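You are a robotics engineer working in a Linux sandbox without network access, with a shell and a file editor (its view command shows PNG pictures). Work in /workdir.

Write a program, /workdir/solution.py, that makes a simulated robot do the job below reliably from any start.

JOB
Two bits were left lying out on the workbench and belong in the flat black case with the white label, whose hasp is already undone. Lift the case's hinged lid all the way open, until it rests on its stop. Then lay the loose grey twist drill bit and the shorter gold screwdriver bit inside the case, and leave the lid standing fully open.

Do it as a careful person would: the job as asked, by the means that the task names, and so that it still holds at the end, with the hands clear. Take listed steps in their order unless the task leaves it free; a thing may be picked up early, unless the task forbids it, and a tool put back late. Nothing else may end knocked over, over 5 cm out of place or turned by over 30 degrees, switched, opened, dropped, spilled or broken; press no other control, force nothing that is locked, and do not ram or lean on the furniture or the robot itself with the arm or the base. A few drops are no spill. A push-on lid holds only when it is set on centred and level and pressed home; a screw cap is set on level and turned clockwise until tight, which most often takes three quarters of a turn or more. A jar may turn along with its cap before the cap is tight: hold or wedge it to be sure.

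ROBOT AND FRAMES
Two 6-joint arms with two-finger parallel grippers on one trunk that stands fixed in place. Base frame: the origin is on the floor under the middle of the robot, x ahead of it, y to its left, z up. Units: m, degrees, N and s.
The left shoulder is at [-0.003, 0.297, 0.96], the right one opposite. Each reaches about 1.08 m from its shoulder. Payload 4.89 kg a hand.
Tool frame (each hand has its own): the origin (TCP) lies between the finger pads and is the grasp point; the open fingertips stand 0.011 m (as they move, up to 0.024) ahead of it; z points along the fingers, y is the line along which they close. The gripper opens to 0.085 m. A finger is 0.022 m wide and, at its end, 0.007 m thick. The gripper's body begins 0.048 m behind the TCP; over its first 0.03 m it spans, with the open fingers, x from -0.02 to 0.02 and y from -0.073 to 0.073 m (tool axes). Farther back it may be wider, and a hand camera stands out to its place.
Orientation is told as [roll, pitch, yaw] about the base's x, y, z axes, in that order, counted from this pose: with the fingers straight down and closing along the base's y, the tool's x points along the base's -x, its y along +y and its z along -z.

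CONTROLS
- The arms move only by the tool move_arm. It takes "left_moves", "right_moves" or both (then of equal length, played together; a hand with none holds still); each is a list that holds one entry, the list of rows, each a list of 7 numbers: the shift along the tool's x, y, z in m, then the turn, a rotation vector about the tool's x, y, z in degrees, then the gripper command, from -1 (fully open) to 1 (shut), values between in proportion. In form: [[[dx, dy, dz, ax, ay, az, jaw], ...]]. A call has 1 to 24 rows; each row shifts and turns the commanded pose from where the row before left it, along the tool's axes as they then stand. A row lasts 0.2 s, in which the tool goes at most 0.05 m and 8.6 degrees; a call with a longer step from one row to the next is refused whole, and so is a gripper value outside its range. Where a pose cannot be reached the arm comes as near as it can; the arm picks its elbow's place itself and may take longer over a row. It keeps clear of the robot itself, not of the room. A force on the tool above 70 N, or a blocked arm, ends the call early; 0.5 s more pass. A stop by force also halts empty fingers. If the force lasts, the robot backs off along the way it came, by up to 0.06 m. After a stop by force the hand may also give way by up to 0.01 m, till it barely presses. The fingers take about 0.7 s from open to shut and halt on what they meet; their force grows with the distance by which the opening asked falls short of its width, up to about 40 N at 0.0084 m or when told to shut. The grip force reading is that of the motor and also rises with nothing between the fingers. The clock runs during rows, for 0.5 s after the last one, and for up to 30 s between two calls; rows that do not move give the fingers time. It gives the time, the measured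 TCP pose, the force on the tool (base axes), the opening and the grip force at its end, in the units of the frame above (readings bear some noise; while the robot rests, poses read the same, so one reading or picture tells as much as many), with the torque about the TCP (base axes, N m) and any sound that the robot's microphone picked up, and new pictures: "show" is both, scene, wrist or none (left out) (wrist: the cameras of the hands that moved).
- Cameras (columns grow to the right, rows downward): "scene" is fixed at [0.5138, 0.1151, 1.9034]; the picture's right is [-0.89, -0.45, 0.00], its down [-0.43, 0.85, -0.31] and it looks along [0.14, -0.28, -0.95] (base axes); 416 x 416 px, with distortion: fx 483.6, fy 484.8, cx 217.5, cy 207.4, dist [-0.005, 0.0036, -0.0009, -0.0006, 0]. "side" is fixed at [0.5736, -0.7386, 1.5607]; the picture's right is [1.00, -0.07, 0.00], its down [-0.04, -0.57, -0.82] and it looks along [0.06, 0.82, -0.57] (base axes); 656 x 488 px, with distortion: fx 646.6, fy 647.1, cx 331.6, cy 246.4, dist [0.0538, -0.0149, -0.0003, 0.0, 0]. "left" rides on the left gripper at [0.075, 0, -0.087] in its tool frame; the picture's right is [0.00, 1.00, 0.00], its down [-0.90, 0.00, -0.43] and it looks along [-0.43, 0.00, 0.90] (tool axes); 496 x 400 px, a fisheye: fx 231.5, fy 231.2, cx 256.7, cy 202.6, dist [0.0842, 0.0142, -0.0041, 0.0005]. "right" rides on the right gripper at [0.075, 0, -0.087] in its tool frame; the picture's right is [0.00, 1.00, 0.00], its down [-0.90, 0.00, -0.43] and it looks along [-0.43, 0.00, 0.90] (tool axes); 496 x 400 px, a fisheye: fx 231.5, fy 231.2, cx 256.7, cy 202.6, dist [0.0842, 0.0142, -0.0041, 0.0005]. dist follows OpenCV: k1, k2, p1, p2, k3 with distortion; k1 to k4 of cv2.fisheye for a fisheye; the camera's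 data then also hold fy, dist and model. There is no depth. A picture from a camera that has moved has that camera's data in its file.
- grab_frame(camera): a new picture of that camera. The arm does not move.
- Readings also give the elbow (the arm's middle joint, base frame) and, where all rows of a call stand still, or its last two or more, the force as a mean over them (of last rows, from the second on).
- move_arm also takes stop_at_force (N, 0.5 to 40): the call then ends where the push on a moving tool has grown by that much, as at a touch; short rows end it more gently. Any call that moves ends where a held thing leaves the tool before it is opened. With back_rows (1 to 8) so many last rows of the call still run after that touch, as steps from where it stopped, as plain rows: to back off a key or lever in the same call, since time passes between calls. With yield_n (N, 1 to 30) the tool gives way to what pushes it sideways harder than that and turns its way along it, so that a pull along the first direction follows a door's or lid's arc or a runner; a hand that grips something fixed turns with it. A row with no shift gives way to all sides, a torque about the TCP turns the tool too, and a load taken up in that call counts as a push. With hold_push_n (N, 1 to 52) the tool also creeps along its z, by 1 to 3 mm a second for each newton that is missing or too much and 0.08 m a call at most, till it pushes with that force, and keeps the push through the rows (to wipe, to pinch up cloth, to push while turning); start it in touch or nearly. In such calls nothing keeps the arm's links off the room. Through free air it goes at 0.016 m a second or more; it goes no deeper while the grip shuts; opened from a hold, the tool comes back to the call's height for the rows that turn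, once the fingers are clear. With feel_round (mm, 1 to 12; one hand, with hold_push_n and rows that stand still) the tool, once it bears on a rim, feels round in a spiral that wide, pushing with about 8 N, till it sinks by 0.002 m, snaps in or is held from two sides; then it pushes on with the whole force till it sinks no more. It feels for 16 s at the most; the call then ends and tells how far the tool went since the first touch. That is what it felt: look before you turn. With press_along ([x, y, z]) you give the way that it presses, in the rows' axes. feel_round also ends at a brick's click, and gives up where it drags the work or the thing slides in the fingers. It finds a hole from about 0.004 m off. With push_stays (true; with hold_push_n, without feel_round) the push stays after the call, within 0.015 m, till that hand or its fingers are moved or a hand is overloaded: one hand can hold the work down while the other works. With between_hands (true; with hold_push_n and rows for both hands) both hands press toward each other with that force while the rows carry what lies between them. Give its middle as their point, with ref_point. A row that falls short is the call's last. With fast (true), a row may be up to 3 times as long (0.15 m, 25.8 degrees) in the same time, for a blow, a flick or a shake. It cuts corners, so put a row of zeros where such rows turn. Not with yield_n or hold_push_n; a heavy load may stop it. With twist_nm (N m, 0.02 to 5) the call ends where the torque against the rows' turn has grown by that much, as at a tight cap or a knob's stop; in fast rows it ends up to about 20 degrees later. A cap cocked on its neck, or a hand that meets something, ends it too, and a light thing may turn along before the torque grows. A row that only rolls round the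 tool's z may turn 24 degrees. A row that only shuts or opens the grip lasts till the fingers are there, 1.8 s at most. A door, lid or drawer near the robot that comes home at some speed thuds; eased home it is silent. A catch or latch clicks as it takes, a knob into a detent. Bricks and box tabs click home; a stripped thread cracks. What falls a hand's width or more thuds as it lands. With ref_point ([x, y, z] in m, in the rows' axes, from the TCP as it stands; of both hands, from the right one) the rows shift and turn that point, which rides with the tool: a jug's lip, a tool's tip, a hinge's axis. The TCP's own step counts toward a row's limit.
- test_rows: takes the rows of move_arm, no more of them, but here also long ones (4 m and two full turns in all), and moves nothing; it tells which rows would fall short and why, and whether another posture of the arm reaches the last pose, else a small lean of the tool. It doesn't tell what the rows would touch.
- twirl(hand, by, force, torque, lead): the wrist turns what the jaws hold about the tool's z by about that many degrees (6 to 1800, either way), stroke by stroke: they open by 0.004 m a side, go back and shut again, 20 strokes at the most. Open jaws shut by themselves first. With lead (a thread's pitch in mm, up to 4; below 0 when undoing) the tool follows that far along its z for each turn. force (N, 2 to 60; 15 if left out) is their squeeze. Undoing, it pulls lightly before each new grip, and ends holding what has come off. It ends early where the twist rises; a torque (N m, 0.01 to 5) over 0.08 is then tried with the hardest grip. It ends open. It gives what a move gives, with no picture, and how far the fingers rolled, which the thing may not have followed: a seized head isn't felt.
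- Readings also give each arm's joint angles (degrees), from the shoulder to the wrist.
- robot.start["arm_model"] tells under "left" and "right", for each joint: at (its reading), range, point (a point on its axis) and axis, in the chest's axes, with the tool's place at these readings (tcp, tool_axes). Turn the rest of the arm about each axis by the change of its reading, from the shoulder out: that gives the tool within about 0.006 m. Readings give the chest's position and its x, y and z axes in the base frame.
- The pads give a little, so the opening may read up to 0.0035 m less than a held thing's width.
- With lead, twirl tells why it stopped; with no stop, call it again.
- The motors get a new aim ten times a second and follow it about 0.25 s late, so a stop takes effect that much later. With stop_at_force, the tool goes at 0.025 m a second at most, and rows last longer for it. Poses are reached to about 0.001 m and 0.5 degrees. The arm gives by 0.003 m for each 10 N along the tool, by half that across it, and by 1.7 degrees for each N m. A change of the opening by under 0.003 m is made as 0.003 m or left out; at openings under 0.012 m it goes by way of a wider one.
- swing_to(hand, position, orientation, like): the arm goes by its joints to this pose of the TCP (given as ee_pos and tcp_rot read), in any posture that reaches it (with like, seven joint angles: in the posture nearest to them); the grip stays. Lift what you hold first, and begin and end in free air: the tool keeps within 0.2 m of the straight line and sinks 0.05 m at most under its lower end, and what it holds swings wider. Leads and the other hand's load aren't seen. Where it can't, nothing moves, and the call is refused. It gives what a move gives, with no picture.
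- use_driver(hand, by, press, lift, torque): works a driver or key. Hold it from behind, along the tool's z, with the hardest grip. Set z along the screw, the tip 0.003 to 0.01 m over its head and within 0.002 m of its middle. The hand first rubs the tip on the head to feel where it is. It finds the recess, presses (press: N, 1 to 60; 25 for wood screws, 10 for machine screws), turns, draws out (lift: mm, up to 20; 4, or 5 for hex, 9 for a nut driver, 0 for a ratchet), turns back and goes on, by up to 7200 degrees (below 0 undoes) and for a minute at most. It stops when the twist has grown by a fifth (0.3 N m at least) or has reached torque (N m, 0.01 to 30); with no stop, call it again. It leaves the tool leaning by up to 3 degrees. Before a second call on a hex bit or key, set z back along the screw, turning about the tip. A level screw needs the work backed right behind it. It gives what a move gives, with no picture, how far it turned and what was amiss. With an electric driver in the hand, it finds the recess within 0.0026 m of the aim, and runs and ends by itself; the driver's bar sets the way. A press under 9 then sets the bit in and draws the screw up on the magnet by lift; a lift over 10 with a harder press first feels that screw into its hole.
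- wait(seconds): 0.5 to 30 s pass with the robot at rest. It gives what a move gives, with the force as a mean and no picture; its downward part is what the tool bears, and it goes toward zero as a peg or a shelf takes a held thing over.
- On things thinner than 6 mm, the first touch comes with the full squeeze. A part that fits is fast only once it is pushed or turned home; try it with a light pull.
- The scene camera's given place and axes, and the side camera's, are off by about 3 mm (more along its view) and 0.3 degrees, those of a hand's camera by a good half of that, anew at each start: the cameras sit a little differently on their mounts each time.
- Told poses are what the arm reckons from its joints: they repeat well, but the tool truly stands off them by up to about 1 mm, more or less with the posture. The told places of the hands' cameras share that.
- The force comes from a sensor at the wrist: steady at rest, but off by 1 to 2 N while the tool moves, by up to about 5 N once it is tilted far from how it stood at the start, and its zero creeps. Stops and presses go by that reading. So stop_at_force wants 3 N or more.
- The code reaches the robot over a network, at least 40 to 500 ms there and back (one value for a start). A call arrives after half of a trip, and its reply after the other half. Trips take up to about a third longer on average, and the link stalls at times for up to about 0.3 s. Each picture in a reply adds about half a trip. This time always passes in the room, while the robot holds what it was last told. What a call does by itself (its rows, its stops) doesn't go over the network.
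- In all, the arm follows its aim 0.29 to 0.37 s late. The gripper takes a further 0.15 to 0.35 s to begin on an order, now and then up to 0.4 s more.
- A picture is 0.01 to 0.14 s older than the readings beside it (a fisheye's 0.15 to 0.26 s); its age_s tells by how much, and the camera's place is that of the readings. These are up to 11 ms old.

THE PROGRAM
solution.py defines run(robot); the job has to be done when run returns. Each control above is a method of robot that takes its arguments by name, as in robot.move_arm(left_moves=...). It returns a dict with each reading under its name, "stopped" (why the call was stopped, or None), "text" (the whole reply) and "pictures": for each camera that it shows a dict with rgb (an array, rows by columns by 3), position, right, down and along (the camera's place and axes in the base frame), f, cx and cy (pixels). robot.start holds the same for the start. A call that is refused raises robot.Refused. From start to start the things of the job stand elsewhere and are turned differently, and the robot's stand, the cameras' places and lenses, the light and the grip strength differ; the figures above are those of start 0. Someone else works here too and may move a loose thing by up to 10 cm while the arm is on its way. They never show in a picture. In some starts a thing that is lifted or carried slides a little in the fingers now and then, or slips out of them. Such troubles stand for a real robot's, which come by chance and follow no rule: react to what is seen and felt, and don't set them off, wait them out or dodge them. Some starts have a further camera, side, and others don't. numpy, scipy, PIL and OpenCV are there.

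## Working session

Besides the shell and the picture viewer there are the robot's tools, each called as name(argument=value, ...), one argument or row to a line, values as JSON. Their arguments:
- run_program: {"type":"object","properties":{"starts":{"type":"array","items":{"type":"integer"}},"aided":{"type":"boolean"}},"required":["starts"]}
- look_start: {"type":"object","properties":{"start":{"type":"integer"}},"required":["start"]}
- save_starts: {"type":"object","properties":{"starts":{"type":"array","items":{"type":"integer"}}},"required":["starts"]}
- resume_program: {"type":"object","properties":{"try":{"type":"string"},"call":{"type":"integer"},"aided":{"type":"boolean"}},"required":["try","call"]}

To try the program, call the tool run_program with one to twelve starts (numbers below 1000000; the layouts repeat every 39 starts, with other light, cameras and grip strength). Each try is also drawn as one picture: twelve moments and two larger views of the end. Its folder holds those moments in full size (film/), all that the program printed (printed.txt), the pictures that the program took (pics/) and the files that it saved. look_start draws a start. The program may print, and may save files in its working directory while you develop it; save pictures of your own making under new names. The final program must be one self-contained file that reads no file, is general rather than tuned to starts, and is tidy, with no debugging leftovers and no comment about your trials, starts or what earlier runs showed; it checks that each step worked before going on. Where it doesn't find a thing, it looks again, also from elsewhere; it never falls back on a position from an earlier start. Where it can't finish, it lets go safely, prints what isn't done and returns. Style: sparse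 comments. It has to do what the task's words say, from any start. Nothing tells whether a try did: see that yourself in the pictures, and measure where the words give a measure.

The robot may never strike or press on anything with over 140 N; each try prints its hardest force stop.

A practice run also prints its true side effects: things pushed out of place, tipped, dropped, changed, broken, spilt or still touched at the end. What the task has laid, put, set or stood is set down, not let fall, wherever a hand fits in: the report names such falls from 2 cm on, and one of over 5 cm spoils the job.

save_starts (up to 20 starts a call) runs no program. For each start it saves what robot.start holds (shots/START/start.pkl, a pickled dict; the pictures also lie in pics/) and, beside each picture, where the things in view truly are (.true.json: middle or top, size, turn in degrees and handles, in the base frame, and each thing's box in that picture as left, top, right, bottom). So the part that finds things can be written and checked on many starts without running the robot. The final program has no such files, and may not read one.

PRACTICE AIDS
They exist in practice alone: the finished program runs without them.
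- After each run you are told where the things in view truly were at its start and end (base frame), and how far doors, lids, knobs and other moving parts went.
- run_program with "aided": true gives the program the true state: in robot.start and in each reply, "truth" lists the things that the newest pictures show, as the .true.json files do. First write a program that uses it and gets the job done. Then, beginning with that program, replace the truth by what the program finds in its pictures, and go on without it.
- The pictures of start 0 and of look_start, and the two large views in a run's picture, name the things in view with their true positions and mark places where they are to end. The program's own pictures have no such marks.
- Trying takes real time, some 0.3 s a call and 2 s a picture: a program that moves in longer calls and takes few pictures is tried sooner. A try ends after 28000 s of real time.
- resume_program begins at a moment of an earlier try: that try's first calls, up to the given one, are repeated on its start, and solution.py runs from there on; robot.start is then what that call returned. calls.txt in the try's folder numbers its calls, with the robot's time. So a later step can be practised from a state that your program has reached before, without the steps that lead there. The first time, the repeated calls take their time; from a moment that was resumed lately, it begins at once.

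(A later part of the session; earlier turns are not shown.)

View /workdir/runs/029_start1006/film.png

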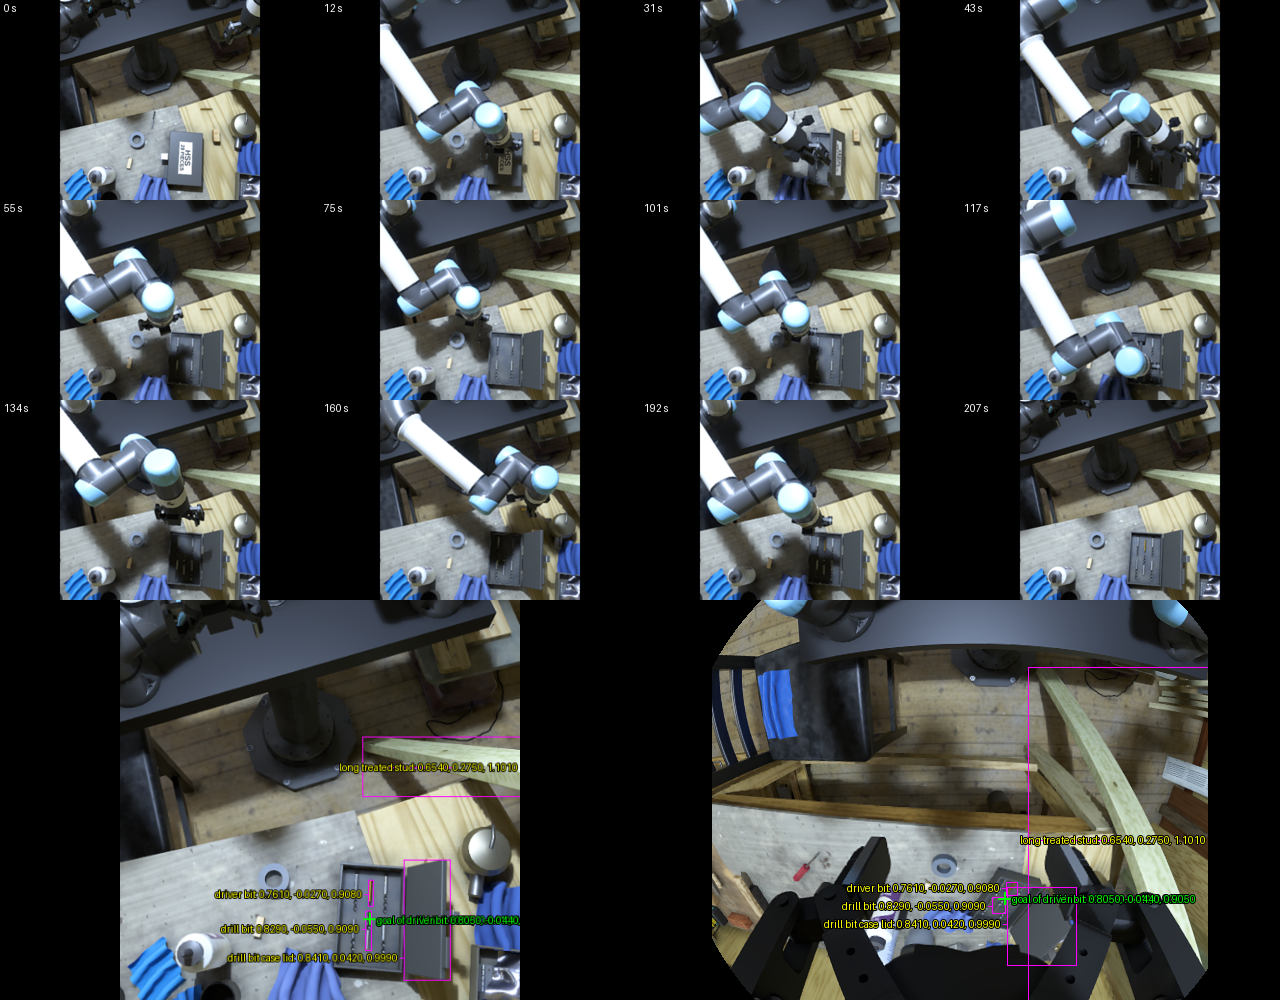

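run_program(
  starts=[1012,1013,1014,1015,1016,1017,1018,1019,1020,1021,1022,1023],
)

```text
start 1012: the program ran to its end; ended at 154 s after 71 calls; force stops 0; side effects: none; picture: runs/030_start1012/film.png
truly, at the start (base frame, m): drill bit case lid middle [0.805, 0.054, 0.945], turned to 0.2 degrees (shut 0.0, open 110.0); drill bit middle [0.609, -0.025, 0.904], turned 10.0 degrees; drill bit case top [0.805, 0.055, 0.905], turned -22.0 degrees; driver bit middle [0.638, 0.138, 0.902], turned -18.0 degrees; long treated stud middle [0.654, 0.375, 1.101], turned -1.0 degrees
truly, at the end (base frame, m): drill bit case lid middle [0.841, 0.142, 0.999], turned to 110.0 degrees (shut 0.0, open 110.0); drill bit middle [0.831, 0.046, 0.909], turned -23.0 degrees; drill bit case top [0.805, 0.056, 0.905], turned -23.0 degrees; driver bit middle [0.763, 0.074, 0.908], turned -22.0 degrees; long treated stud middle [0.654, 0.375, 1.101], turned -1.0 degrees
truly, parts that move: drill bit case lid turns from 0 (shut) to 110 (open) degrees: 0.2 at the start, -0 to 110 on the way, 110 at the end; drill bit case hasp turns from 0 (shut) to 80 (open) degrees: 80 at the start, 80 to 80 on the way, 80 at the end; steel hinge leaf turns from 0 (shut) to 175 (open) degrees: 0 at the start, 0 to 0 on the way, 0 at the end
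Done: the lid stands open and both bits lie in the case.

start 1013: the program ran to its end; ended at 181 s after 73 calls; force stops 0; side effects: none; picture: runs/030_start1013/film.png
truly, at the start (base frame, m): drill bit case lid middle [0.805, 0.004, 0.945], turned to 0.2 degrees (shut 0.0, open 110.0); drill bit middle [0.66, -0.08, 0.904], turned 90.0 degrees; drill bit case top [0.805, 0.005, 0.905], turned -22.0 degrees; driver bit middle [0.655, 0.132, 0.902], turned -54.0 degrees; long treated stud middle [0.654, 0.325, 1.101], turned -1.0 degrees; exterior wood glue bottle middle [0.772, -0.305, 1.01], turned -50.0 degrees; insulating tape roll middle [0.675, -0.155, 0.909], turned 0.0 degrees; maple offcut middle [0.755, -0.21, 0.906], turned -30.0 degrees; drill bit case hasp middle [0.773, -0.074, 0.946], turned to 80.0 degrees (shut 0.0, open 80.0); spray gun cup middle [0.773, 0.252, 0.952], turned -30.0 degrees
truly, at the end (base frame, m): drill bit case lid middle [0.842, 0.092, 0.999], turned to 110.0 degrees (shut 0.0, open 110.0); drill bit middle [0.83, -0.003, 0.909], turned -23.0 degrees; drill bit case top [0.805, 0.006, 0.905], turned -23.0 degrees; driver bit middle [0.762, 0.025, 0.908], turned -23.0 degrees; exterior wood glue bottle middle [0.772, -0.305, 1.01], turned -50.0 degrees; insulating tape roll middle [0.675, -0.155, 0.909], turned 0.0 degrees; long treated stud middle [0.654, 0.325, 1.101], turned -1.0 degrees; maple offcut middle [0.755, -0.21, 0.906], turned -30.0 degrees
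truly, parts that move: drill bit case lid turns from 0 (shut) to 110 (open) degrees: 0.2 at the start, -0 to 110 on the way, 110 at the end; drill bit case hasp turns from 0 (shut) to 80 (open) degrees: 80 at the start, 80 to 80 on the way, 80 at the end; steel hinge leaf turns from 0 (shut) to 175 (open) degrees: 0 at the start, 0 to 0 on the way, 0 at the end
Done: the lid stands open and both bits lie in the case.

start 1014: the program ran to its end; ended at 168 s after 71 calls; force stops 0; side effects: none; picture: runs/030_start1014/film.png
truly, at the start (base frame, m): drill bit case lid middle [0.805, -0.046, 0.945], turned to 0.2 degrees (shut 0.0, open 110.0); drill bit middle [0.66, -0.13, 0.904], turned 90.0 degrees; drill bit case top [0.805, -0.045, 0.905], turned -22.0 degrees; driver bit middle [0.647, 0.021, 0.903], turned -115.0 degrees; long treated stud middle [0.654, 0.275, 1.101], turned -1.0 degrees
truly, at the end (base frame, m): drill bit case lid middle [0.841, 0.042, 0.999], turned to 110.0 degrees (shut 0.0, open 110.0); drill bit middle [0.836, -0.057, 0.909], turned -22.0 degrees; drill bit case top [0.805, -0.044, 0.905], turned -23.0 degrees; driver bit middle [0.754, -0.023, 0.908], turned 157.0 degrees; long treated stud middle [0.654, 0.275, 1.101], turned -1.0 degrees
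truly, parts that move: drill bit case lid turns from 0 (shut) to 110 (open) degrees: 0.2 at the start, -0 to 110 on the way, 110 at the end; drill bit case hasp turns from 0 (shut) to 80 (open) degrees: 80 at the start, 80 to 80 on the way, 80 at the end; steel hinge leaf turns from 0 (shut) to 175 (open) degrees: 0 at the start, 0 to 0 on the way, 0 at the end
Done: the lid stands open and both bits lie in the case.

start 1015: the program ran to its end; ended at 182 s after 71 calls; force stops 0; side effects: none; picture: runs/030_start1015/film.png
truly, at the start (base frame, m): drill bit case lid middle [0.805, 0.004, 0.945], turned to 0.2 degrees (shut 0.0, open 110.0); drill bit middle [0.604, -0.107, 0.904], turned 72.0 degrees; drill bit case top [0.805, 0.005, 0.905], turned -22.0 degrees; driver bit middle [0.617, 0.107, 0.902], turned -125.0 degrees; insulating tape roll middle [0.675, -0.155, 0.909], turned 0.0 degrees; exterior wood glue bottle middle [0.772, -0.305, 1.01], turned -50.0 degrees; maple offcut middle [0.755, -0.21, 0.906], turned -30.0 degrees; drill bit case hasp middle [0.773, -0.074, 0.946], turned to 80.0 degrees (shut 0.0, open 80.0); long treated stud middle [0.654, 0.325, 1.101], turned -1.0 degrees
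truly, at the end (base frame, m): drill bit case lid middle [0.841, 0.091, 0.999], turned to 110.0 degrees (shut 0.0, open 110.0); drill bit middle [0.834, -0.007, 0.909], turned -23.0 degrees; drill bit case top [0.805, 0.006, 0.905], turned -22.0 degrees; driver bit middle [0.753, 0.027, 0.908], turned 157.0 degrees; insulating tape roll middle [0.675, -0.155, 0.909], turned 0.0 degrees; exterior wood glue bottle middle [0.772, -0.305, 1.01], turned -50.0 degrees; maple offcut middle [0.755, -0.21, 0.906], turned -30.0 degrees; long treated stud middle [0.654, 0.325, 1.101], turned -1.0 degrees; drill bit middle [0.752, -0.005, 0.909], turned -22.0 degrees
truly, parts that move: drill bit case lid turns from 0 (shut) to 110 (open) degrees: 0.2 at the start, -0 to 110 on the way, 110 at the end; drill bit case hasp turns from 0 (shut) to 80 (open) degrees: 80 at the start, 80 to 80 on the way, 80 at the end; steel hinge leaf turns from 0 (shut) to 175 (open) degrees: 0 at the start, 0 to 0 on the way, 0 at the end
Done: the lid stands open and both bits lie in the case.

start 1016: the program ran to its end; ended at 167 s after 71 calls; force stops 0; side effects: none; picture: runs/030_start1016/film.png
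truly, at the start (base frame, m): drill bit case lid middle [0.855, -0.046, 0.945], turned to 0.2 degrees (shut 0.0, open 110.0); drill bit middle [0.678, -0.128, 0.904], turned 132.0 degrees; drill bit case top [0.855, -0.045, 0.905], turned -22.0 degrees; driver bit middle [0.676, 0.064, 0.902], turned -74.0 degrees; insulating tape roll middle [0.725, -0.205, 0.909], turned 0.0 degrees; exterior wood glue bottle middle [0.822, -0.355, 1.01], turned -50.0 degrees; drill bit case hasp middle [0.823, -0.124, 0.946], turned to 80.0 degrees (shut 0.0, open 80.0); long treated stud middle [0.704, 0.275, 1.101], turned -1.0 degrees; maple offcut middle [0.805, -0.26, 0.906], turned -30.0 degrees
truly, at the end (base frame, m): drill bit case lid middle [0.891, 0.041, 0.999], turned to 110.0 degrees (shut 0.0, open 110.0); drill bit middle [0.879, -0.057, 0.909], turned 157.0 degrees; drill bit case top [0.855, -0.045, 0.905], turned -22.0 degrees; driver bit middle [0.808, -0.026, 0.908], turned 158.0 degrees; insulating tape roll middle [0.725, -0.205, 0.909], turned 0.0 degrees; exterior wood glue bottle middle [0.822, -0.355, 1.01], turned -50.0 degrees; maple offcut middle [0.805, -0.26, 0.906], turned -30.0 degrees; long treated stud middle [0.704, 0.275, 1.101], turned -1.0 degrees; drill bit middle [0.802, -0.056, 0.909], turned -22.0 degrees
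truly, parts that move: drill bit case lid turns from 0 (shut) to 110 (open) degrees: 0.2 at the start, -0 to 110 on the way, 110 at the end; drill bit case hasp turns from 0 (shut) to 80 (open) degrees: 80 at the start, 80 to 80 on the way, 80 at the end; steel hinge leaf turns from 0 (shut) to 175 (open) degrees: 0 at the start, 0 to 0 on the way, 0 at the end
Done: the lid stands open and both bits lie in the case.

start 1017: the program ran to its end; ended at 215 s after 86 calls; force stops 0; side effects: none; picture: runs/030_start1017/film.png
truly, at the start (base frame, m): drill bit case lid middle [0.855, -0.046, 0.945], turned to 0.2 degrees (shut 0.0, open 110.0); drill bit middle [0.658, -0.136, 0.904], turned 118.0 degrees; drill bit case top [0.855, -0.045, 0.905], turned -22.0 degrees; driver bit middle [0.696, 0.019, 0.903], turned -91.0 degrees; long treated stud middle [0.704, 0.275, 1.101], turned -1.0 degrees
truly, at the end (base frame, m): drill bit case lid middle [0.892, 0.042, 0.999], turned to 110.0 degrees (shut 0.0, open 110.0); drill bit middle [0.881, -0.056, 0.909], turned 157.0 degrees; drill bit case top [0.855, -0.044, 0.905], turned -23.0 degrees; driver bit middle [0.805, -0.023, 0.908], turned 156.0 degrees; long treated stud middle [0.704, 0.275, 1.101], turned -1.0 degrees
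truly, parts that move: drill bit case lid turns from 0 (shut) to 110 (open) degrees: 0.2 at the start, -0 to 110 on the way, 110 at the end; drill bit case hasp turns from 0 (shut) to 80 (open) degrees: 80 at the start, 80 to 80 on the way, 80 at the end; steel hinge leaf turns from 0 (shut) to 175 (open) degrees: 0 at the start, 0 to 0 on the way, 0 at the end
Done: the lid stands open and both bits lie in the case.

start 1018: the program ran to its end; ended at 225 s after 86 calls; force stops 0; side effects: none; picture: runs/030_start1018/film.png
truly, at the start (base frame, m): drill bit case lid middle [0.805, -0.046, 0.945], turned to 0.2 degrees (shut 0.0, open 110.0); drill bit middle [0.609, -0.131, 0.904], turned 98.0 degrees; drill bit case top [0.805, -0.045, 0.905], turned -22.0 degrees; driver bit middle [0.657, 0.066, 0.902], turned -127.0 degrees; long treated stud middle [0.654, 0.275, 1.101], turned -1.0 degrees
truly, at the end (base frame, m): drill bit case lid middle [0.847, 0.037, 0.999], turned to 110.0 degrees (shut 0.0, open 110.0); drill bit middle [0.835, -0.062, 0.909], turned -23.0 degrees; drill bit case top [0.809, -0.048, 0.905], turned -23.0 degrees; driver bit middle [0.757, -0.026, 0.908], turned 158.0 degrees; long treated stud middle [0.654, 0.275, 1.101], turned -1.0 degrees
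truly, parts that move: drill bit case lid turns from 0 (shut) to 110 (open) degrees: 0.2 at the start, -0 to 110 on the way, 110 at the end; drill bit case hasp turns from 0 (shut) to 80 (open) degrees: 80 at the start, 80 to 80 on the way, 80 at the end; steel hinge leaf turns from 0 (shut) to 175 (open) degrees: 0 at the start, 0 to 0 on the way, 0 at the end
Done: the lid stands open and both bits lie in the case.

start 1019: the program ran to its end; ended at 173 s after 73 calls; force stops 0; side effects: none; picture: runs/030_start1019/film.png
truly, at the start (base frame, m): drill bit case lid middle [0.755, 0.004, 0.945], turned to 0.2 degrees (shut 0.0, open 110.0); drill bit middle [0.545, -0.106, 0.904], turned -59.0 degrees; drill bit case top [0.755, 0.005, 0.905], turned -22.0 degrees; driver bit middle [0.57, 0.118, 0.902], turned -45.0 degrees; long treated stud middle [0.604, 0.325, 1.101], turned -1.0 degrees; spray gun cup middle [0.723, 0.252, 0.952], turned -30.0 degrees; pine offcut middle [0.71, 0.155, 0.916], turned -20.0 degrees
truly, at the end (base frame, m): drill bit case lid middle [0.792, 0.092, 0.999], turned to 110.0 degrees (shut 0.0, open 110.0); drill bit middle [0.781, -0.005, 0.909], turned -24.0 degrees; drill bit case top [0.755, 0.007, 0.905], turned -23.0 degrees; driver bit middle [0.71, 0.026, 0.908], turned -24.0 degrees; long treated stud middle [0.604, 0.325, 1.101], turned -1.0 degrees
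truly, parts that move: drill bit case lid turns from 0 (shut) to 110 (open) degrees: 0.2 at the start, -0 to 110 on the way, 110 at the end; drill bit case hasp turns from 0 (shut) to 80 (open) degrees: 80 at the start, 80 to 80 on the way, 80 at the end; steel hinge leaf turns from 0 (shut) to 175 (open) degrees: 0 at the start, 0 to 0 on the way, 0 at the end
Done: the lid stands open and both bits lie in the case.

start 1020: the program ran to its end; ended at 171 s after 71 calls; force stops 0; side effects: none; picture: runs/030_start1020/film.png
truly, at the start (base frame, m): drill bit case lid middle [0.755, 0.054, 0.945], turned to 0.2 degrees (shut 0.0, open 110.0); drill bit middle [0.61, -0.03, 0.904], turned 90.0 degrees; drill bit case top [0.755, 0.055, 0.905], turned -22.0 degrees; driver bit middle [0.569, 0.184, 0.902], turned 30.0 degrees; long treated stud middle [0.604, 0.375, 1.101], turned -1.0 degrees; spray gun cup middle [0.723, 0.302, 0.952], turned -30.0 degrees; pine offcut middle [0.71, 0.205, 0.916], turned -20.0 degrees
truly, at the end (base frame, m): drill bit case lid middle [0.791, 0.142, 0.999], turned to 110.0 degrees (shut 0.0, open 110.0); drill bit middle [0.786, 0.04, 0.909], turned -23.0 degrees; drill bit case top [0.755, 0.056, 0.905], turned -23.0 degrees; driver bit middle [0.71, 0.073, 0.908], turned -24.0 degrees; long treated stud middle [0.604, 0.375, 1.101], turned -1.0 degrees
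truly, parts that move: drill bit case lid turns from 0 (shut) to 110 (open) degrees: 0.2 at the start, -0 to 110 on the way, 110 at the end; drill bit case hasp turns from 0 (shut) to 80 (open) degrees: 80 at the start, 80 to 80 on the way, 80 at the end
Done: the lid stands open and both bits lie in the case.

start 1021: the program ran to its end; ended at 197 s after 86 calls; force stops 0; side effects: none; picture: runs/030_start1021/film.png
truly, at the start (base frame, m): drill bit case lid middle [0.805, 0.054, 0.945], turned to 0.2 degrees (shut 0.0, open 110.0); drill bit middle [0.66, -0.03, 0.904], turned 90.0 degrees; drill bit case top [0.805, 0.055, 0.905], turned -22.0 degrees; driver bit middle [0.626, 0.152, 0.902], turned 17.0 degrees; long treated stud middle [0.654, 0.375, 1.101], turned -1.0 degrees; insulating tape roll middle [0.675, -0.105, 0.909], turned 0.0 degrees; exterior wood glue bottle middle [0.772, -0.255, 1.01], turned -50.0 degrees
truly, at the end (base frame, m): drill bit case lid middle [0.841, 0.141, 0.999], turned to 110.0 degrees (shut 0.0, open 110.0); drill bit middle [0.833, 0.042, 0.909], turned -23.0 degrees; drill bit case top [0.805, 0.055, 0.905], turned -22.0 degrees; driver bit middle [0.761, 0.074, 0.908], turned -22.0 degrees; long treated stud middle [0.654, 0.375, 1.101], turned -1.0 degrees; insulating tape roll middle [0.675, -0.105, 0.909], turned 0.0 degrees; exterior wood glue bottle middle [0.772, -0.255, 1.01], turned -50.0 degrees
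truly, parts that move: drill bit case lid turns from 0 (shut) to 110 (open) degrees: 0.2 at the start, -0 to 110 on the way, 110 at the end; drill bit case hasp turns from 0 (shut) to 80 (open) degrees: 80 at the start, 80 to 80 on the way, 80 at the end; steel hinge leaf turns from 0 (shut) to 175 (open) degrees: 0 at the start, 0 to 0 on the way, 0 at the end
Done: the lid stands open and both bits lie in the case.

start 1022: the program ran to its end; ended at 160 s after 73 calls; force stops 0; side effects: none; picture: runs/030_start1022/film.png
truly, at the start (base frame, m): drill bit case lid middle [0.855, -0.046, 0.945], turned to 0.2 degrees (shut 0.0, open 110.0); drill bit middle [0.652, -0.139, 0.904], turned -28.0 degrees; drill bit case top [0.855, -0.045, 0.905], turned -22.0 degrees; driver bit middle [0.674, 0.108, 0.902], turned -11.0 degrees; long treated stud middle [0.704, 0.275, 1.101], turned -1.0 degrees; spray gun cup middle [0.823, 0.202, 0.952], turned -30.0 degrees; pine offcut middle [0.81, 0.105, 0.916], turned -20.0 degrees
truly, at the end (base frame, m): drill bit case lid middle [0.891, 0.041, 0.999], turned to 110.0 degrees (shut 0.0, open 110.0); drill bit middle [0.878, -0.059, 0.909], turned -22.0 degrees; drill bit case top [0.855, -0.045, 0.905], turned -22.0 degrees; driver bit middle [0.811, -0.031, 0.908], turned -22.0 degrees; long treated stud middle [0.704, 0.275, 1.101], turned -1.0 degrees
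truly, parts that move: drill bit case lid turns from 0 (shut) to 110 (open) degrees: 0.2 at the start, -0 to 110 on the way, 110 at the end; drill bit case hasp turns from 0 (shut) to 80 (open) degrees: 80 at the start, 80 to 80 on the way, 80 at the end; steel hinge leaf turns from 0 (shut) to 175 (open) degrees: 0 at the start, 0 to 0 on the way, 0 at the end
Done: the lid stands open and both bits lie in the case.

start 1023: the program ran to its end; ended at 202 s after 86 calls; force stops 0; side effects: none; picture: runs/030_start1023/film.png
truly, at the start (base frame, m): drill bit case lid middle [0.755, 0.004, 0.945], turned to 0.2 degrees (shut 0.0, open 110.0); drill bit middle [0.61, -0.08, 0.904], turned 90.0 degrees; drill bit case top [0.755, 0.005, 0.905], turned -22.0 degrees; driver bit middle [0.598, 0.064, 0.903], turned 120.0 degrees; long treated stud middle [0.604, 0.325, 1.101], turned -1.0 degrees; insulating tape roll middle [0.625, -0.155, 0.909], turned 0.0 degrees; exterior wood glue bottle middle [0.722, -0.305, 1.01], turned -50.0 degrees; drill bit case hasp middle [0.723, -0.074, 0.946], turned to 80.0 degrees (shut 0.0, open 80.0); maple offcut middle [0.705, -0.21, 0.906], turned -30.0 degrees; spray gun cup middle [0.723, 0.252, 0.952], turned -30.0 degrees; pine offcut middle [0.71, 0.155, 0.916], turned -20.0 degrees
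truly, at the end (base frame, m): drill bit case lid middle [0.791, 0.092, 0.999], turned to 110.0 degrees (shut 0.0, open 110.0); drill bit middle [0.783, -0.004, 0.909], turned -23.0 degrees; drill bit case top [0.755, 0.006, 0.905], turned -22.0 degrees; driver bit middle [0.709, 0.028, 0.908], turned 157.0 degrees; long treated stud middle [0.604, 0.325, 1.101], turned -1.0 degrees; insulating tape roll middle [0.625, -0.155, 0.909], turned 0.0 degrees; exterior wood glue bottle middle [0.722, -0.305, 1.01], turned -50.0 degrees; maple offcut middle [0.705, -0.21, 0.906], turned -30.0 degrees; drill bit middle [0.702, -0.005, 0.909], turned -22.0 degrees
truly, parts that move: drill bit case lid turns from 0 (shut) to 110 (open) degrees: 0.2 at the start, -0 to 110 on the way, 110 at the end; drill bit case hasp turns from 0 (shut) to 80 (open) degrees: 80 at the start, 80 to 80 on the way, 80 at the end; steel hinge leaf turns from 0 (shut) to 175 (open) degrees: 0 at the start, 0 to 0 on the way, 0 at the end
Done: the lid stands open and both bits lie in the case.
```

run_program(
  starts=[1024,1025,1026,1027,1028,1029,1030,1031,1032,1033,1034,1035],
)

```text
start 1024: the program ran to its end; ended at 200 s after 86 calls; force stops 0; side effects: none; picture: runs/031_start1024/film.png
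truly, at the start (base frame, m): drill bit case lid middle [0.855, -0.046, 0.945], turned to 0.2 degrees (shut 0.0, open 110.0); drill bit middle [0.71, -0.13, 0.904], turned 90.0 degrees; drill bit case top [0.855, -0.045, 0.905], turned -22.0 degrees; driver bit middle [0.665, 0.111, 0.902], turned 118.0 degrees; long treated stud middle [0.704, 0.275, 1.101], turned -1.0 degrees; insulating tape roll middle [0.725, -0.205, 0.909], turned 0.0 degrees; exterior wood glue bottle middle [0.822, -0.355, 1.01], turned -50.0 degrees; maple offcut middle [0.805, -0.26, 0.906], turned -30.0 degrees; drill bit case hasp middle [0.823, -0.124, 0.946], turned to 80.0 degrees (shut 0.0, open 80.0)
truly, at the end (base frame, m): drill bit case lid middle [0.891, 0.042, 0.999], turned to 110.0 degrees (shut 0.0, open 110.0); drill bit middle [0.886, -0.059, 0.909], turned -22.0 degrees; drill bit case top [0.855, -0.044, 0.905], turned -23.0 degrees; driver bit middle [0.813, -0.028, 0.908], turned -22.0 degrees; insulating tape roll middle [0.725, -0.205, 0.909], turned 0.0 degrees; exterior wood glue bottle middle [0.822, -0.355, 1.01], turned -50.0 degrees; maple offcut middle [0.805, -0.26, 0.906], turned -30.0 degrees; long treated stud middle [0.704, 0.275, 1.101], turned -1.0 degrees
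truly, parts that move: drill bit case lid turns from 0 (shut) to 110 (open) degrees: 0.2 at the start, -0 to 110 on the way, 110 at the end; drill bit case hasp turns from 0 (shut) to 80 (open) degrees: 80 at the start, 80 to 80 on the way, 80 at the end; steel hinge leaf turns from 0 (shut) to 175 (open) degrees: 0 at the start, 0 to 0 on the way, 0 at the end
Done: the lid stands open and both bits lie in the case.

start 1025: the program ran to its end; ended at 166 s after 71 calls; force stops 0; side effects: none; picture: runs/031_start1025/film.png
truly, at the start (base frame, m): drill bit case lid middle [0.805, 0.004, 0.945], turned to 0.2 degrees (shut 0.0, open 110.0); drill bit middle [0.613, -0.068, 0.904], turned -28.0 degrees; drill bit case top [0.805, 0.005, 0.905], turned -22.0 degrees; driver bit middle [0.645, 0.131, 0.902], turned -77.0 degrees; long treated stud middle [0.654, 0.325, 1.101], turned -1.0 degrees; insulating tape roll middle [0.675, -0.155, 0.909], turned 0.0 degrees; exterior wood glue bottle middle [0.772, -0.305, 1.01], turned -50.0 degrees; drill bit case hasp middle [0.773, -0.074, 0.946], turned to 80.0 degrees (shut 0.0, open 80.0); maple offcut middle [0.755, -0.21, 0.906], turned -30.0 degrees
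truly, at the end (base frame, m): drill bit case lid middle [0.842, 0.092, 0.999], turned to 110.0 degrees (shut 0.0, open 110.0); drill bit middle [0.832, -0.004, 0.909], turned -23.0 degrees; drill bit case top [0.805, 0.006, 0.905], turned -23.0 degrees; driver bit middle [0.752, 0.03, 0.908], turned 157.0 degrees; insulating tape roll middle [0.675, -0.155, 0.909], turned 0.0 degrees; long treated stud middle [0.654, 0.325, 1.101], turned -1.0 degrees; exterior wood glue bottle middle [0.772, -0.305, 1.01], turned -50.0 degrees; maple offcut middle [0.755, -0.21, 0.906], turned -30.0 degrees
truly, parts that move: drill bit case lid turns from 0 (shut) to 110 (open) degrees: 0.2 at the start, -0 to 110 on the way, 110 at the end; drill bit case hasp turns from 0 (shut) to 80 (open) degrees: 80 at the start, 80 to 80 on the way, 80 at the end; steel hinge leaf turns from 0 (shut) to 175 (open) degrees: 0 at the start, 0 to 0 on the way, 0 at the end
Done: the lid stands open and both bits lie in the case.

start 1026: the program ran to its end; ended at 155 s after 71 calls; force stops 0; side effects: none; picture: runs/031_start1026/film.png
truly, at the start (base frame, m): drill bit case lid middle [0.805, 0.004, 0.945], turned to 0.2 degrees (shut 0.0, open 110.0); drill bit middle [0.625, -0.084, 0.904], turned 178.0 degrees; drill bit case top [0.805, 0.005, 0.905], turned -22.0 degrees; driver bit middle [0.614, 0.154, 0.902], turned 54.0 degrees; long treated stud middle [0.654, 0.325, 1.101], turned -1.0 degrees; insulating tape roll middle [0.675, -0.155, 0.909], turned 0.0 degrees; exterior wood glue bottle middle [0.772, -0.305, 1.01], turned -50.0 degrees
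truly, at the end (base frame, m): drill bit case lid middle [0.841, 0.092, 0.999], turned to 110.0 degrees (shut 0.0, open 110.0); drill bit middle [0.832, -0.005, 0.909], turned 157.0 degrees; drill bit case top [0.805, 0.006, 0.905], turned -23.0 degrees; driver bit middle [0.761, 0.026, 0.908], turned -23.0 degrees; long treated stud middle [0.654, 0.325, 1.101], turned -1.0 degrees; insulating tape roll middle [0.675, -0.155, 0.909], turned 0.0 degrees; exterior wood glue bottle middle [0.772, -0.305, 1.01], turned -50.0 degrees
truly, parts that move: drill bit case lid turns from 0 (shut) to 110 (open) degrees: 0.2 at the start, -0 to 110 on the way, 110 at the end; drill bit case hasp turns from 0 (shut) to 80 (open) degrees: 80 at the start, 80 to 80 on the way, 80 at the end; steel hinge leaf turns from 0 (shut) to 175 (open) degrees: 0 at the start, 0 to 0 on the way, 0 at the end
Done: the lid stands open and both bits lie in the case.

start 1027: the program ran to its end; ended at 160 s after 71 calls; force stops 0; side effects: none; picture: runs/031_start1027/film.png
truly, at the start (base frame, m): drill bit case lid middle [0.755, 0.004, 0.945], turned to 0.2 degrees (shut 0.0, open 110.0); drill bit middle [0.61, -0.08, 0.904], turned 90.0 degrees; drill bit case top [0.755, 0.005, 0.905], turned -22.0 degrees; driver bit middle [0.572, 0.119, 0.902], turned 83.0 degrees; long treated stud middle [0.604, 0.325, 1.101], turned -1.0 degrees; spray gun cup middle [0.723, 0.252, 0.952], turned -30.0 degrees; pine offcut middle [0.71, 0.155, 0.916], turned -20.0 degrees; insulating tape roll middle [0.625, -0.155, 0.909], turned 0.0 degrees; exterior wood glue bottle middle [0.722, -0.305, 1.01], turned -50.0 degrees
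truly, at the end (base frame, m): drill bit case lid middle [0.792, 0.092, 0.999], turned to 110.0 degrees (shut 0.0, open 110.0); drill bit middle [0.782, -0.005, 0.909], turned -23.0 degrees; drill bit case top [0.755, 0.006, 0.905], turned -23.0 degrees; driver bit middle [0.709, 0.027, 0.908], turned -23.0 degrees; long treated stud middle [0.604, 0.325, 1.101], turned -1.0 degrees; insulating tape roll middle [0.625, -0.155, 0.909], turned 0.0 degrees; exterior wood glue bottle middle [0.722, -0.305, 1.01], turned -50.0 degrees
truly, parts that move: drill bit case lid turns from 0 (shut) to 110 (open) degrees: 0.2 at the start, -0 to 110 on the way, 110 at the end; drill bit case hasp turns from 0 (shut) to 80 (open) degrees: 80 at the start, 80 to 80 on the way, 80 at the end; steel hinge leaf turns from 0 (shut) to 175 (open) degrees: 0 at the start, 0 to 0 on the way, 0 at the end
Done: the lid stands open and both bits lie in the case.

start 1028: the program ran to its end; ended at 171 s after 71 calls; force stops 0; side effects: none; picture: runs/031_start1028/film.png
truly, at the start (base frame, m): drill bit case lid middle [0.755, 0.004, 0.945], turned to 0.2 degrees (shut 0.0, open 110.0); drill bit middle [0.572, -0.085, 0.904], turned -165.0 degrees; drill bit case top [0.755, 0.005, 0.905], turned -22.0 degrees; driver bit middle [0.586, 0.095, 0.902], turned -166.0 degrees; long treated stud middle [0.604, 0.325, 1.101], turned -1.0 degrees; exterior wood glue bottle middle [0.722, -0.305, 1.01], turned -50.0 degrees; insulating tape roll middle [0.625, -0.155, 0.909], turned 0.0 degrees; maple offcut middle [0.705, -0.21, 0.906], turned -30.0 degrees; drill bit case hasp middle [0.723, -0.074, 0.946], turned to 80.0 degrees (shut 0.0, open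 80.0); spray gun cup middle [0.723, 0.252, 0.952], turned -30.0 degrees; pine offcut middle [0.71, 0.155, 0.916], turned -20.0 degrees; paper shop towel middle [0.729, -0.424, 0.91], its own corners [[0.699, -0.471, 0.92], [0.801, -0.448, 0.907], [0.756, -0.371, 0.901], [0.665, -0.395, 0.913]], 61% lying open; spray can cap middle [0.81, -0.31, 0.93], turned 0.0 degrees
truly, at the end (base frame, m): drill bit case lid middle [0.791, 0.091, 0.999], turned to 110.0 degrees (shut 0.0, open 110.0); drill bit middle [0.782, -0.009, 0.909], turned 157.0 degrees; drill bit case top [0.755, 0.005, 0.905], turned -22.0 degrees; driver bit middle [0.705, 0.026, 0.908], turned 157.0 degrees; exterior wood glue bottle middle [0.722, -0.305, 1.01], turned -50.0 degrees; insulating tape roll middle [0.625, -0.155, 0.909], turned 0.0 degrees; long treated stud middle [0.604, 0.325, 1.101], turned -1.0 degrees; maple offcut middle [0.705, -0.21, 0.906], turned -30.0 degrees; paper shop towel middle [0.729, -0.424, 0.91], its own corners [[0.699, -0.471, 0.92], [0.801, -0.448, 0.907], [0.756, -0.371, 0.901], [0.665, -0.395, 0.913]], 61% lying open; spray can cap middle [0.81, -0.31, 0.93], turned 0.0 degrees; drill bit middle [0.702, -0.006, 0.909], turned -22.0 degrees
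truly, parts that move: drill bit case lid turns from 0 (shut) to 110 (open) degrees: 0.2 at the start, -0 to 110 on the way, 110 at the end; drill bit case hasp turns from 0 (shut) to 80 (open) degrees: 80 at the start, 80 to 80 on the way, 80 at the end; steel hinge leaf turns from 0 (shut) to 175 (open) degrees: 0 at the start, 0 to 0 on the way, 0 at the end
Done: the lid stands open and both bits lie in the case.

start 1029: the program ran to its end; ended at 162 s after 71 calls; force stops 0; side effects: none; picture: runs/031_start1029/film.png
truly, at the start (base frame, m): drill bit case lid middle [0.805, 0.004, 0.945], turned to 0.2 degrees (shut 0.0, open 110.0); drill bit middle [0.606, -0.058, 0.904], turned 114.0 degrees; drill bit case top [0.805, 0.005, 0.905], turned -22.0 degrees; driver bit middle [0.66, 0.061, 0.903], turned 90.0 degrees; long treated stud middle [0.654, 0.325, 1.101], turned -1.0 degrees; spray gun cup middle [0.773, 0.252, 0.952], turned -30.0 degrees; pine offcut middle [0.76, 0.155, 0.916], turned -20.0 degrees
truly, at the end (base frame, m): drill bit case lid middle [0.842, 0.093, 0.999], turned to 110.0 degrees (shut 0.0, open 110.0); drill bit middle [0.837, -0.003, 0.909], turned 157.0 degrees; drill bit case top [0.805, 0.007, 0.905], turned -23.0 degrees; driver bit middle [0.764, 0.028, 0.908], turned -23.0 degrees; long treated stud middle [0.654, 0.325, 1.101], turned -1.0 degrees
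truly, parts that move: drill bit case lid turns from 0 (shut) to 110 (open) degrees: 0.2 at the start, -0 to 110 on the way, 110 at the end; drill bit case hasp turns from 0 (shut) to 80 (open) degrees: 80 at the start, 80 to 80 on the way, 80 at the end; steel hinge leaf turns from 0 (shut) to 175 (open) degrees: 0 at the start, 0 to 0 on the way, 0 at the end
Done: the lid stands open and both bits lie in the case.

start 1030: the program ran to its end; ended at 155 s after 71 calls; force stops 0; side effects: none; picture: runs/031_start1030/film.png
truly, at the start (base frame, m): drill bit case lid middle [0.805, -0.046, 0.945], turned to 0.2 degrees (shut 0.0, open 110.0); drill bit middle [0.66, -0.13, 0.904], turned 90.0 degrees; drill bit case top [0.805, -0.045, 0.905], turned -22.0 degrees; driver bit middle [0.658, 0.086, 0.902], turned -93.0 degrees; long treated stud middle [0.654, 0.275, 1.101], turned -1.0 degrees; spray gun cup middle [0.773, 0.202, 0.952], turned -30.0 degrees; insulating tape roll middle [0.675, -0.205, 0.909], turned 0.0 degrees; pine offcut middle [0.76, 0.105, 0.916], turned -20.0 degrees
truly, at the end (base frame, m): drill bit case lid middle [0.842, 0.042, 0.999], turned to 110.0 degrees (shut 0.0, open 110.0); drill bit middle [0.831, -0.055, 0.909], turned -23.0 degrees; drill bit case top [0.805, -0.044, 0.905], turned -23.0 degrees; driver bit middle [0.756, -0.023, 0.908], turned 157.0 degrees; long treated stud middle [0.654, 0.275, 1.101], turned -1.0 degrees; insulating tape roll middle [0.675, -0.205, 0.909], turned 0.0 degrees
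truly, parts that move: drill bit case lid turns from 0 (shut) to 110 (open) degrees: 0.2 at the start, -0 to 110 on the way, 110 at the end; drill bit case hasp turns from 0 (shut) to 80 (open) degrees: 80 at the start, 80 to 80 on the way, 80 at the end; steel hinge leaf turns from 0 (shut) to 175 (open) degrees: 0 at the start, 0 to 0 on the way, 0 at the end
Done: the lid stands open and both bits lie in the case.

start 1031: the program ran to its end; ended at 165 s after 71 calls; force stops 0; side effects: none; picture: runs/031_start1031/film.png
truly, at the start (base frame, m): drill bit case lid middle [0.755, 0.004, 0.945], turned to 0.2 degrees (shut 0.0, open 110.0); drill bit middle [0.542, -0.09, 0.904], turned 98.0 degrees; drill bit case top [0.755, 0.005, 0.905], turned -22.0 degrees; driver bit middle [0.586, 0.098, 0.902], turned 160.0 degrees; long treated stud middle [0.604, 0.325, 1.101], turned -1.0 degrees; spray gun cup middle [0.723, 0.252, 0.952], turned -30.0 degrees; pine offcut middle [0.71, 0.155, 0.916], turned -20.0 degrees; insulating tape roll middle [0.625, -0.155, 0.909], turned 0.0 degrees
truly, at the end (base frame, m): drill bit case lid middle [0.791, 0.092, 0.999], turned to 110.0 degrees (shut 0.0, open 110.0); drill bit middle [0.78, -0.005, 0.909], turned -23.0 degrees; drill bit case top [0.755, 0.006, 0.905], turned -23.0 degrees; driver bit middle [0.705, 0.028, 0.908], turned 157.0 degrees; long treated stud middle [0.604, 0.325, 1.101], turned -1.0 degrees; insulating tape roll middle [0.625, -0.155, 0.909], turned 0.0 degrees
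truly, parts that move: drill bit case lid turns from 0 (shut) to 110 (open) degrees: 0.2 at the start, -0 to 110 on the way, 110 at the end; drill bit case hasp turns from 0 (shut) to 80 (open) degrees: 80 at the start, 80 to 80 on the way, 80 at the end
Done: the lid stands open and both bits lie in the case.

start 1032: the program ran to its end; ended at 198 s after 86 calls; force stops 0; side effects: none; picture: runs/031_start1032/film.png
truly, at the start (base frame, m): drill bit case lid middle [0.805, 0.004, 0.945], turned to 0.2 degrees (shut 0.0, open 110.0); drill bit middle [0.66, -0.08, 0.904], turned 90.0 degrees; drill bit case top [0.805, 0.005, 0.905], turned -22.0 degrees; driver bit middle [0.62, 0.117, 0.902], turned -91.0 degrees; long treated stud middle [0.654, 0.325, 1.101], turned -1.0 degrees; insulating tape roll middle [0.675, -0.155, 0.909], turned 0.0 degrees; spray gun cup middle [0.773, 0.252, 0.952], turned -30.0 degrees; exterior wood glue bottle middle [0.772, -0.305, 1.01], turned -50.0 degrees
truly, at the end (base frame, m): drill bit case lid middle [0.842, 0.092, 0.999], turned to 110.0 degrees (shut 0.0, open 110.0); drill bit middle [0.831, -0.003, 0.909], turned -24.0 degrees; drill bit case top [0.805, 0.006, 0.905], turned -23.0 degrees; driver bit middle [0.753, 0.03, 0.908], turned 157.0 degrees; long treated stud middle [0.654, 0.325, 1.101], turned -1.0 degrees; insulating tape roll middle [0.675, -0.155, 0.909], turned 0.0 degrees; exterior wood glue bottle middle [0.772, -0.305, 1.01], turned -50.0 degrees
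truly, parts that move: drill bit case lid turns from 0 (shut) to 110 (open) degrees: 0.2 at the start, -0 to 110 on the way, 110 at the end; drill bit case hasp turns from 0 (shut) to 80 (open) degrees: 80 at the start, 80 to 80 on the way, 80 at the end; steel hinge leaf turns from 0 (shut) to 175 (open) degrees: 0 at the start, 0 to 0 on the way, 0 at the end
Done: the lid stands open and both bits lie in the case.

start 1033: the program ran to its end; ended at 233 s after 88 calls; force stops 0; side effects: none; picture: runs/031_start1033/film.png
truly, at the start (base frame, m): drill bit case lid middle [0.805, 0.004, 0.945], turned to 0.2 degrees (shut 0.0, open 110.0); drill bit middle [0.601, -0.083, 0.904], turned -174.0 degrees; drill bit case top [0.805, 0.005, 0.905], turned -22.0 degrees; driver bit middle [0.658, 0.074, 0.903], turned 75.0 degrees; long treated stud middle [0.654, 0.325, 1.101], turned -1.0 degrees; insulating tape roll middle [0.675, -0.155, 0.909], turned 0.0 degrees; exterior wood glue bottle middle [0.772, -0.305, 1.01], turned -50.0 degrees; drill bit case hasp middle [0.773, -0.074, 0.946], turned to 80.0 degrees (shut 0.0, open 80.0)
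truly, at the end (base frame, m): drill bit case lid middle [0.841, 0.091, 0.999], turned to 110.0 degrees (shut 0.0, open 110.0); drill bit middle [0.83, -0.006, 0.909], turned 158.0 degrees; drill bit case top [0.805, 0.005, 0.905], turned -22.0 degrees; driver bit middle [0.757, 0.024, 0.908], turned -23.0 degrees; long treated stud middle [0.654, 0.325, 1.101], turned -1.0 degrees; insulating tape roll middle [0.675, -0.155, 0.909], turned 0.0 degrees; exterior wood glue bottle middle [0.772, -0.305, 1.01], turned -50.0 degrees
truly, parts that move: drill bit case lid turns from 0 (shut) to 110 (open) degrees: 0.2 at the start, -0 to 110 on the way, 110 at the end; drill bit case hasp turns from 0 (shut) to 80 (open) degrees: 80 at the start, 80 to 80 on the way, 80 at the end; steel hinge leaf turns from 0 (shut) to 175 (open) degrees: 0 at the start, 0 to 0 on the way, 0 at the end
Done: the lid stands open and both bits lie in the case.

start 1034: the program ran to its end; ended at 264 s after 132 calls; force stops 0; side effects: none; picture: runs/031_start1034/film.png
truly, at the start (base frame, m): drill bit case lid middle [0.805, 0.054, 0.945], turned to 0.2 degrees (shut 0.0, open 110.0); drill bit middle [0.631, -0.023, 0.904], turned 134.0 degrees; drill bit case top [0.805, 0.055, 0.905], turned -22.0 degrees; driver bit middle [0.634, 0.182, 0.902], turned -31.0 degrees; long treated stud middle [0.654, 0.375, 1.101], turned -1.0 degrees
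truly, at the end (base frame, m): drill bit case lid middle [0.841, 0.142, 0.999], turned to 110.0 degrees (shut 0.0, open 110.0); drill bit middle [0.706, 0.036, 0.942], turned 98.0 degrees; drill bit case top [0.805, 0.056, 0.905], turned -22.0 degrees; driver bit middle [0.762, 0.073, 0.908], turned -23.0 degrees; long treated stud middle [0.654, 0.375, 1.101], turned -1.0 degrees
truly, parts that move: drill bit case lid turns from 0 (shut) to 110 (open) degrees: 0.2 at the start, -0 to 110 on the way, 110 at the end; drill bit case hasp turns from 0 (shut) to 80 (open) degrees: 80 at the start, 80 to 80 on the way, 80 at the end; steel hinge leaf turns from 0 (shut) to 175 (open) degrees: 0 at the start, 0 to 0 on the way, 0 at the end
Not done: lay the drill bit in the case

start 1035: the program ran to its end; ended at 160 s after 71 calls; force stops 0; side effects: none; picture: runs/031_start1035/film.png
truly, at the start (base frame, m): drill bit case lid middle [0.855, -0.046, 0.945], turned to 0.2 degrees (shut 0.0, open 110.0); drill bit middle [0.648, -0.161, 0.904], turned -73.0 degrees; drill bit case top [0.855, -0.045, 0.905], turned -22.0 degrees; driver bit middle [0.685, 0.038, 0.902], turned -111.0 degrees; long treated stud middle [0.704, 0.275, 1.101], turned -1.0 degrees
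truly, at the end (base frame, m): drill bit case lid middle [0.891, 0.042, 0.999], turned to 110.0 degrees (shut 0.0, open 110.0); drill bit middle [0.877, -0.054, 0.909], turned -22.0 degrees; drill bit case top [0.855, -0.044, 0.905], turned -22.0 degrees; driver bit middle [0.804, -0.023, 0.908], turned 157.0 degrees; long treated stud middle [0.704, 0.275, 1.101], turned -1.0 degrees
truly, parts that move: drill bit case lid turns from 0 (shut) to 110 (open) degrees: 0.2 at the start, -0 to 110 on the way, 110 at the end; drill bit case hasp turns from 0 (shut) to 80 (open) degrees: 80 at the start, 80 to 80 on the way, 80 at the end; steel hinge leaf turns from 0 (shut) to 175 (open) degrees: 0 at the start, 0 to 0 on the way, 0 at the end
Done: the lid stands open and both bits lie in the case.
```

run_program(
  starts=[1036,1037,1038],
)

```text
start 1036: the program ran to its end; ended at 155 s after 71 calls; force stops 0; side effects: none; picture: runs/032_start1036/film.png
truly, at the start (base frame, m): drill bit case lid middle [0.755, 0.004, 0.945], turned to 0.2 degrees (shut 0.0, open 110.0); drill bit middle [0.61, -0.08, 0.904], turned 90.0 degrees; drill bit case top [0.755, 0.005, 0.905], turned -22.0 degrees; driver bit middle [0.568, 0.111, 0.902], turned 51.0 degrees; long treated stud middle [0.604, 0.325, 1.101], turned -1.0 degrees; spray gun cup middle [0.723, 0.252, 0.952], turned -30.0 degrees; pine offcut middle [0.71, 0.155, 0.916], turned -20.0 degrees; insulating tape roll middle [0.625, -0.155, 0.909], turned 0.0 degrees; exterior wood glue bottle middle [0.722, -0.305, 1.01], turned -50.0 degrees; maple offcut middle [0.705, -0.21, 0.906], turned -30.0 degrees; drill bit case hasp middle [0.723, -0.074, 0.946], turned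 to 80.0 degrees (shut 0.0, open 80.0)
truly, at the end (base frame, m): drill bit case lid middle [0.791, 0.092, 0.999], turned to 110.0 degrees (shut 0.0, open 110.0); drill bit middle [0.785, -0.009, 0.909], turned -23.0 degrees; drill bit case top [0.755, 0.006, 0.905], turned -23.0 degrees; driver bit middle [0.709, 0.026, 0.908], turned -22.0 degrees; long treated stud middle [0.604, 0.325, 1.101], turned -1.0 degrees; insulating tape roll middle [0.625, -0.155, 0.909], turned 0.0 degrees; exterior wood glue bottle middle [0.722, -0.305, 1.01], turned -50.0 degrees; maple offcut middle [0.705, -0.21, 0.906], turned -30.0 degrees
truly, parts that move: drill bit case lid turns from 0 (shut) to 110 (open) degrees: 0.2 at the start, -0 to 110 on the way, 110 at the end; drill bit case hasp turns from 0 (shut) to 80 (open) degrees: 80 at the start, 80 to 80 on the way, 80 at the end; steel hinge leaf turns from 0 (shut) to 175 (open) degrees: 0 at the start, 0 to 0 on the way, 0 at the end
Done: the lid stands open and both bits lie in the case.

start 1037: the program ran to its end; ended at 154 s after 71 calls; force stops 0; side effects: none; picture: runs/032_start1037/film.png
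truly, at the start (base frame, m): drill bit case lid middle [0.805, 0.054, 0.945], turned to 0.2 degrees (shut 0.0, open 110.0); drill bit middle [0.6, -0.031, 0.904], turned 55.0 degrees; drill bit case top [0.805, 0.055, 0.905], turned -22.0 degrees; driver bit middle [0.655, 0.174, 0.902], turned -102.0 degrees; long treated stud middle [0.654, 0.375, 1.101], turned -1.0 degrees; insulating tape roll middle [0.675, -0.105, 0.909], turned 0.0 degrees; exterior wood glue bottle middle [0.772, -0.255, 1.01], turned -50.0 degrees; maple offcut middle [0.755, -0.16, 0.906], turned -30.0 degrees
truly, at the end (base frame, m): drill bit case lid middle [0.842, 0.142, 0.999], turned to 110.0 degrees (shut 0.0, open 110.0); drill bit middle [0.832, 0.044, 0.909], turned -23.0 degrees; drill bit case top [0.804, 0.057, 0.905], turned -23.0 degrees; driver bit middle [0.751, 0.081, 0.908], turned 157.0 degrees; insulating tape roll middle [0.675, -0.105, 0.909], turned 0.0 degrees; long treated stud middle [0.654, 0.375, 1.101], turned -1.0 degrees; exterior wood glue bottle middle [0.772, -0.255, 1.01], turned -50.0 degrees; maple offcut middle [0.755, -0.16, 0.906], turned -30.0 degrees
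truly, parts that move: drill bit case lid turns from 0 (shut) to 110 (open) degrees: 0.2 at the start, -0 to 110 on the way, 110 at the end; drill bit case hasp turns from 0 (shut) to 80 (open) degrees: 80 at the start, 80 to 80 on the way, 80 at the end; steel hinge leaf turns from 0 (shut) to 175 (open) degrees: 0 at the start, 0 to 0 on the way, 0 at the end
Done: the lid stands open and both bits lie in the case.

start 1038: the program ran to its end; ended at 150 s after 71 calls; force stops 0; side effects: none; picture: runs/032_start1038/film.png
truly, at the start (base frame, m): drill bit case lid middle [0.755, 0.004, 0.945], turned to 0.2 degrees (shut 0.0, open 110.0); drill bit middle [0.564, -0.071, 0.904], turned -39.0 degrees; drill bit case top [0.755, 0.005, 0.905], turned -22.0 degrees; driver bit middle [0.593, 0.174, 0.902], turned 36.0 degrees; long treated stud middle [0.604, 0.325, 1.101], turned -1.0 degrees; insulating tape roll middle [0.625, -0.155, 0.909], turned 0.0 degrees
truly, at the end (base frame, m): drill bit case lid middle [0.792, 0.092, 0.999], turned to 110.0 degrees (shut 0.0, open 110.0); drill bit middle [0.781, -0.004, 0.909], turned -23.0 degrees; drill bit case top [0.755, 0.006, 0.905], turned -23.0 degrees; driver bit middle [0.713, 0.025, 0.908], turned -23.0 degrees; long treated stud middle [0.604, 0.325, 1.101], turned -1.0 degrees
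truly, parts that move: drill bit case lid turns from 0 (shut) to 110 (open) degrees: 0.2 at the start, -0 to 110 on the way, 110 at the end; drill bit case hasp turns from 0 (shut) to 80 (open) degrees: 80 at the start, 80 to 80 on the way, 80 at the end; steel hinge leaf turns from 0 (shut) to 175 (open) degrees: 0 at the start, 0 to 0 on the way, 0 at the end
Done: the lid stands open and both bits lie in the case.
```

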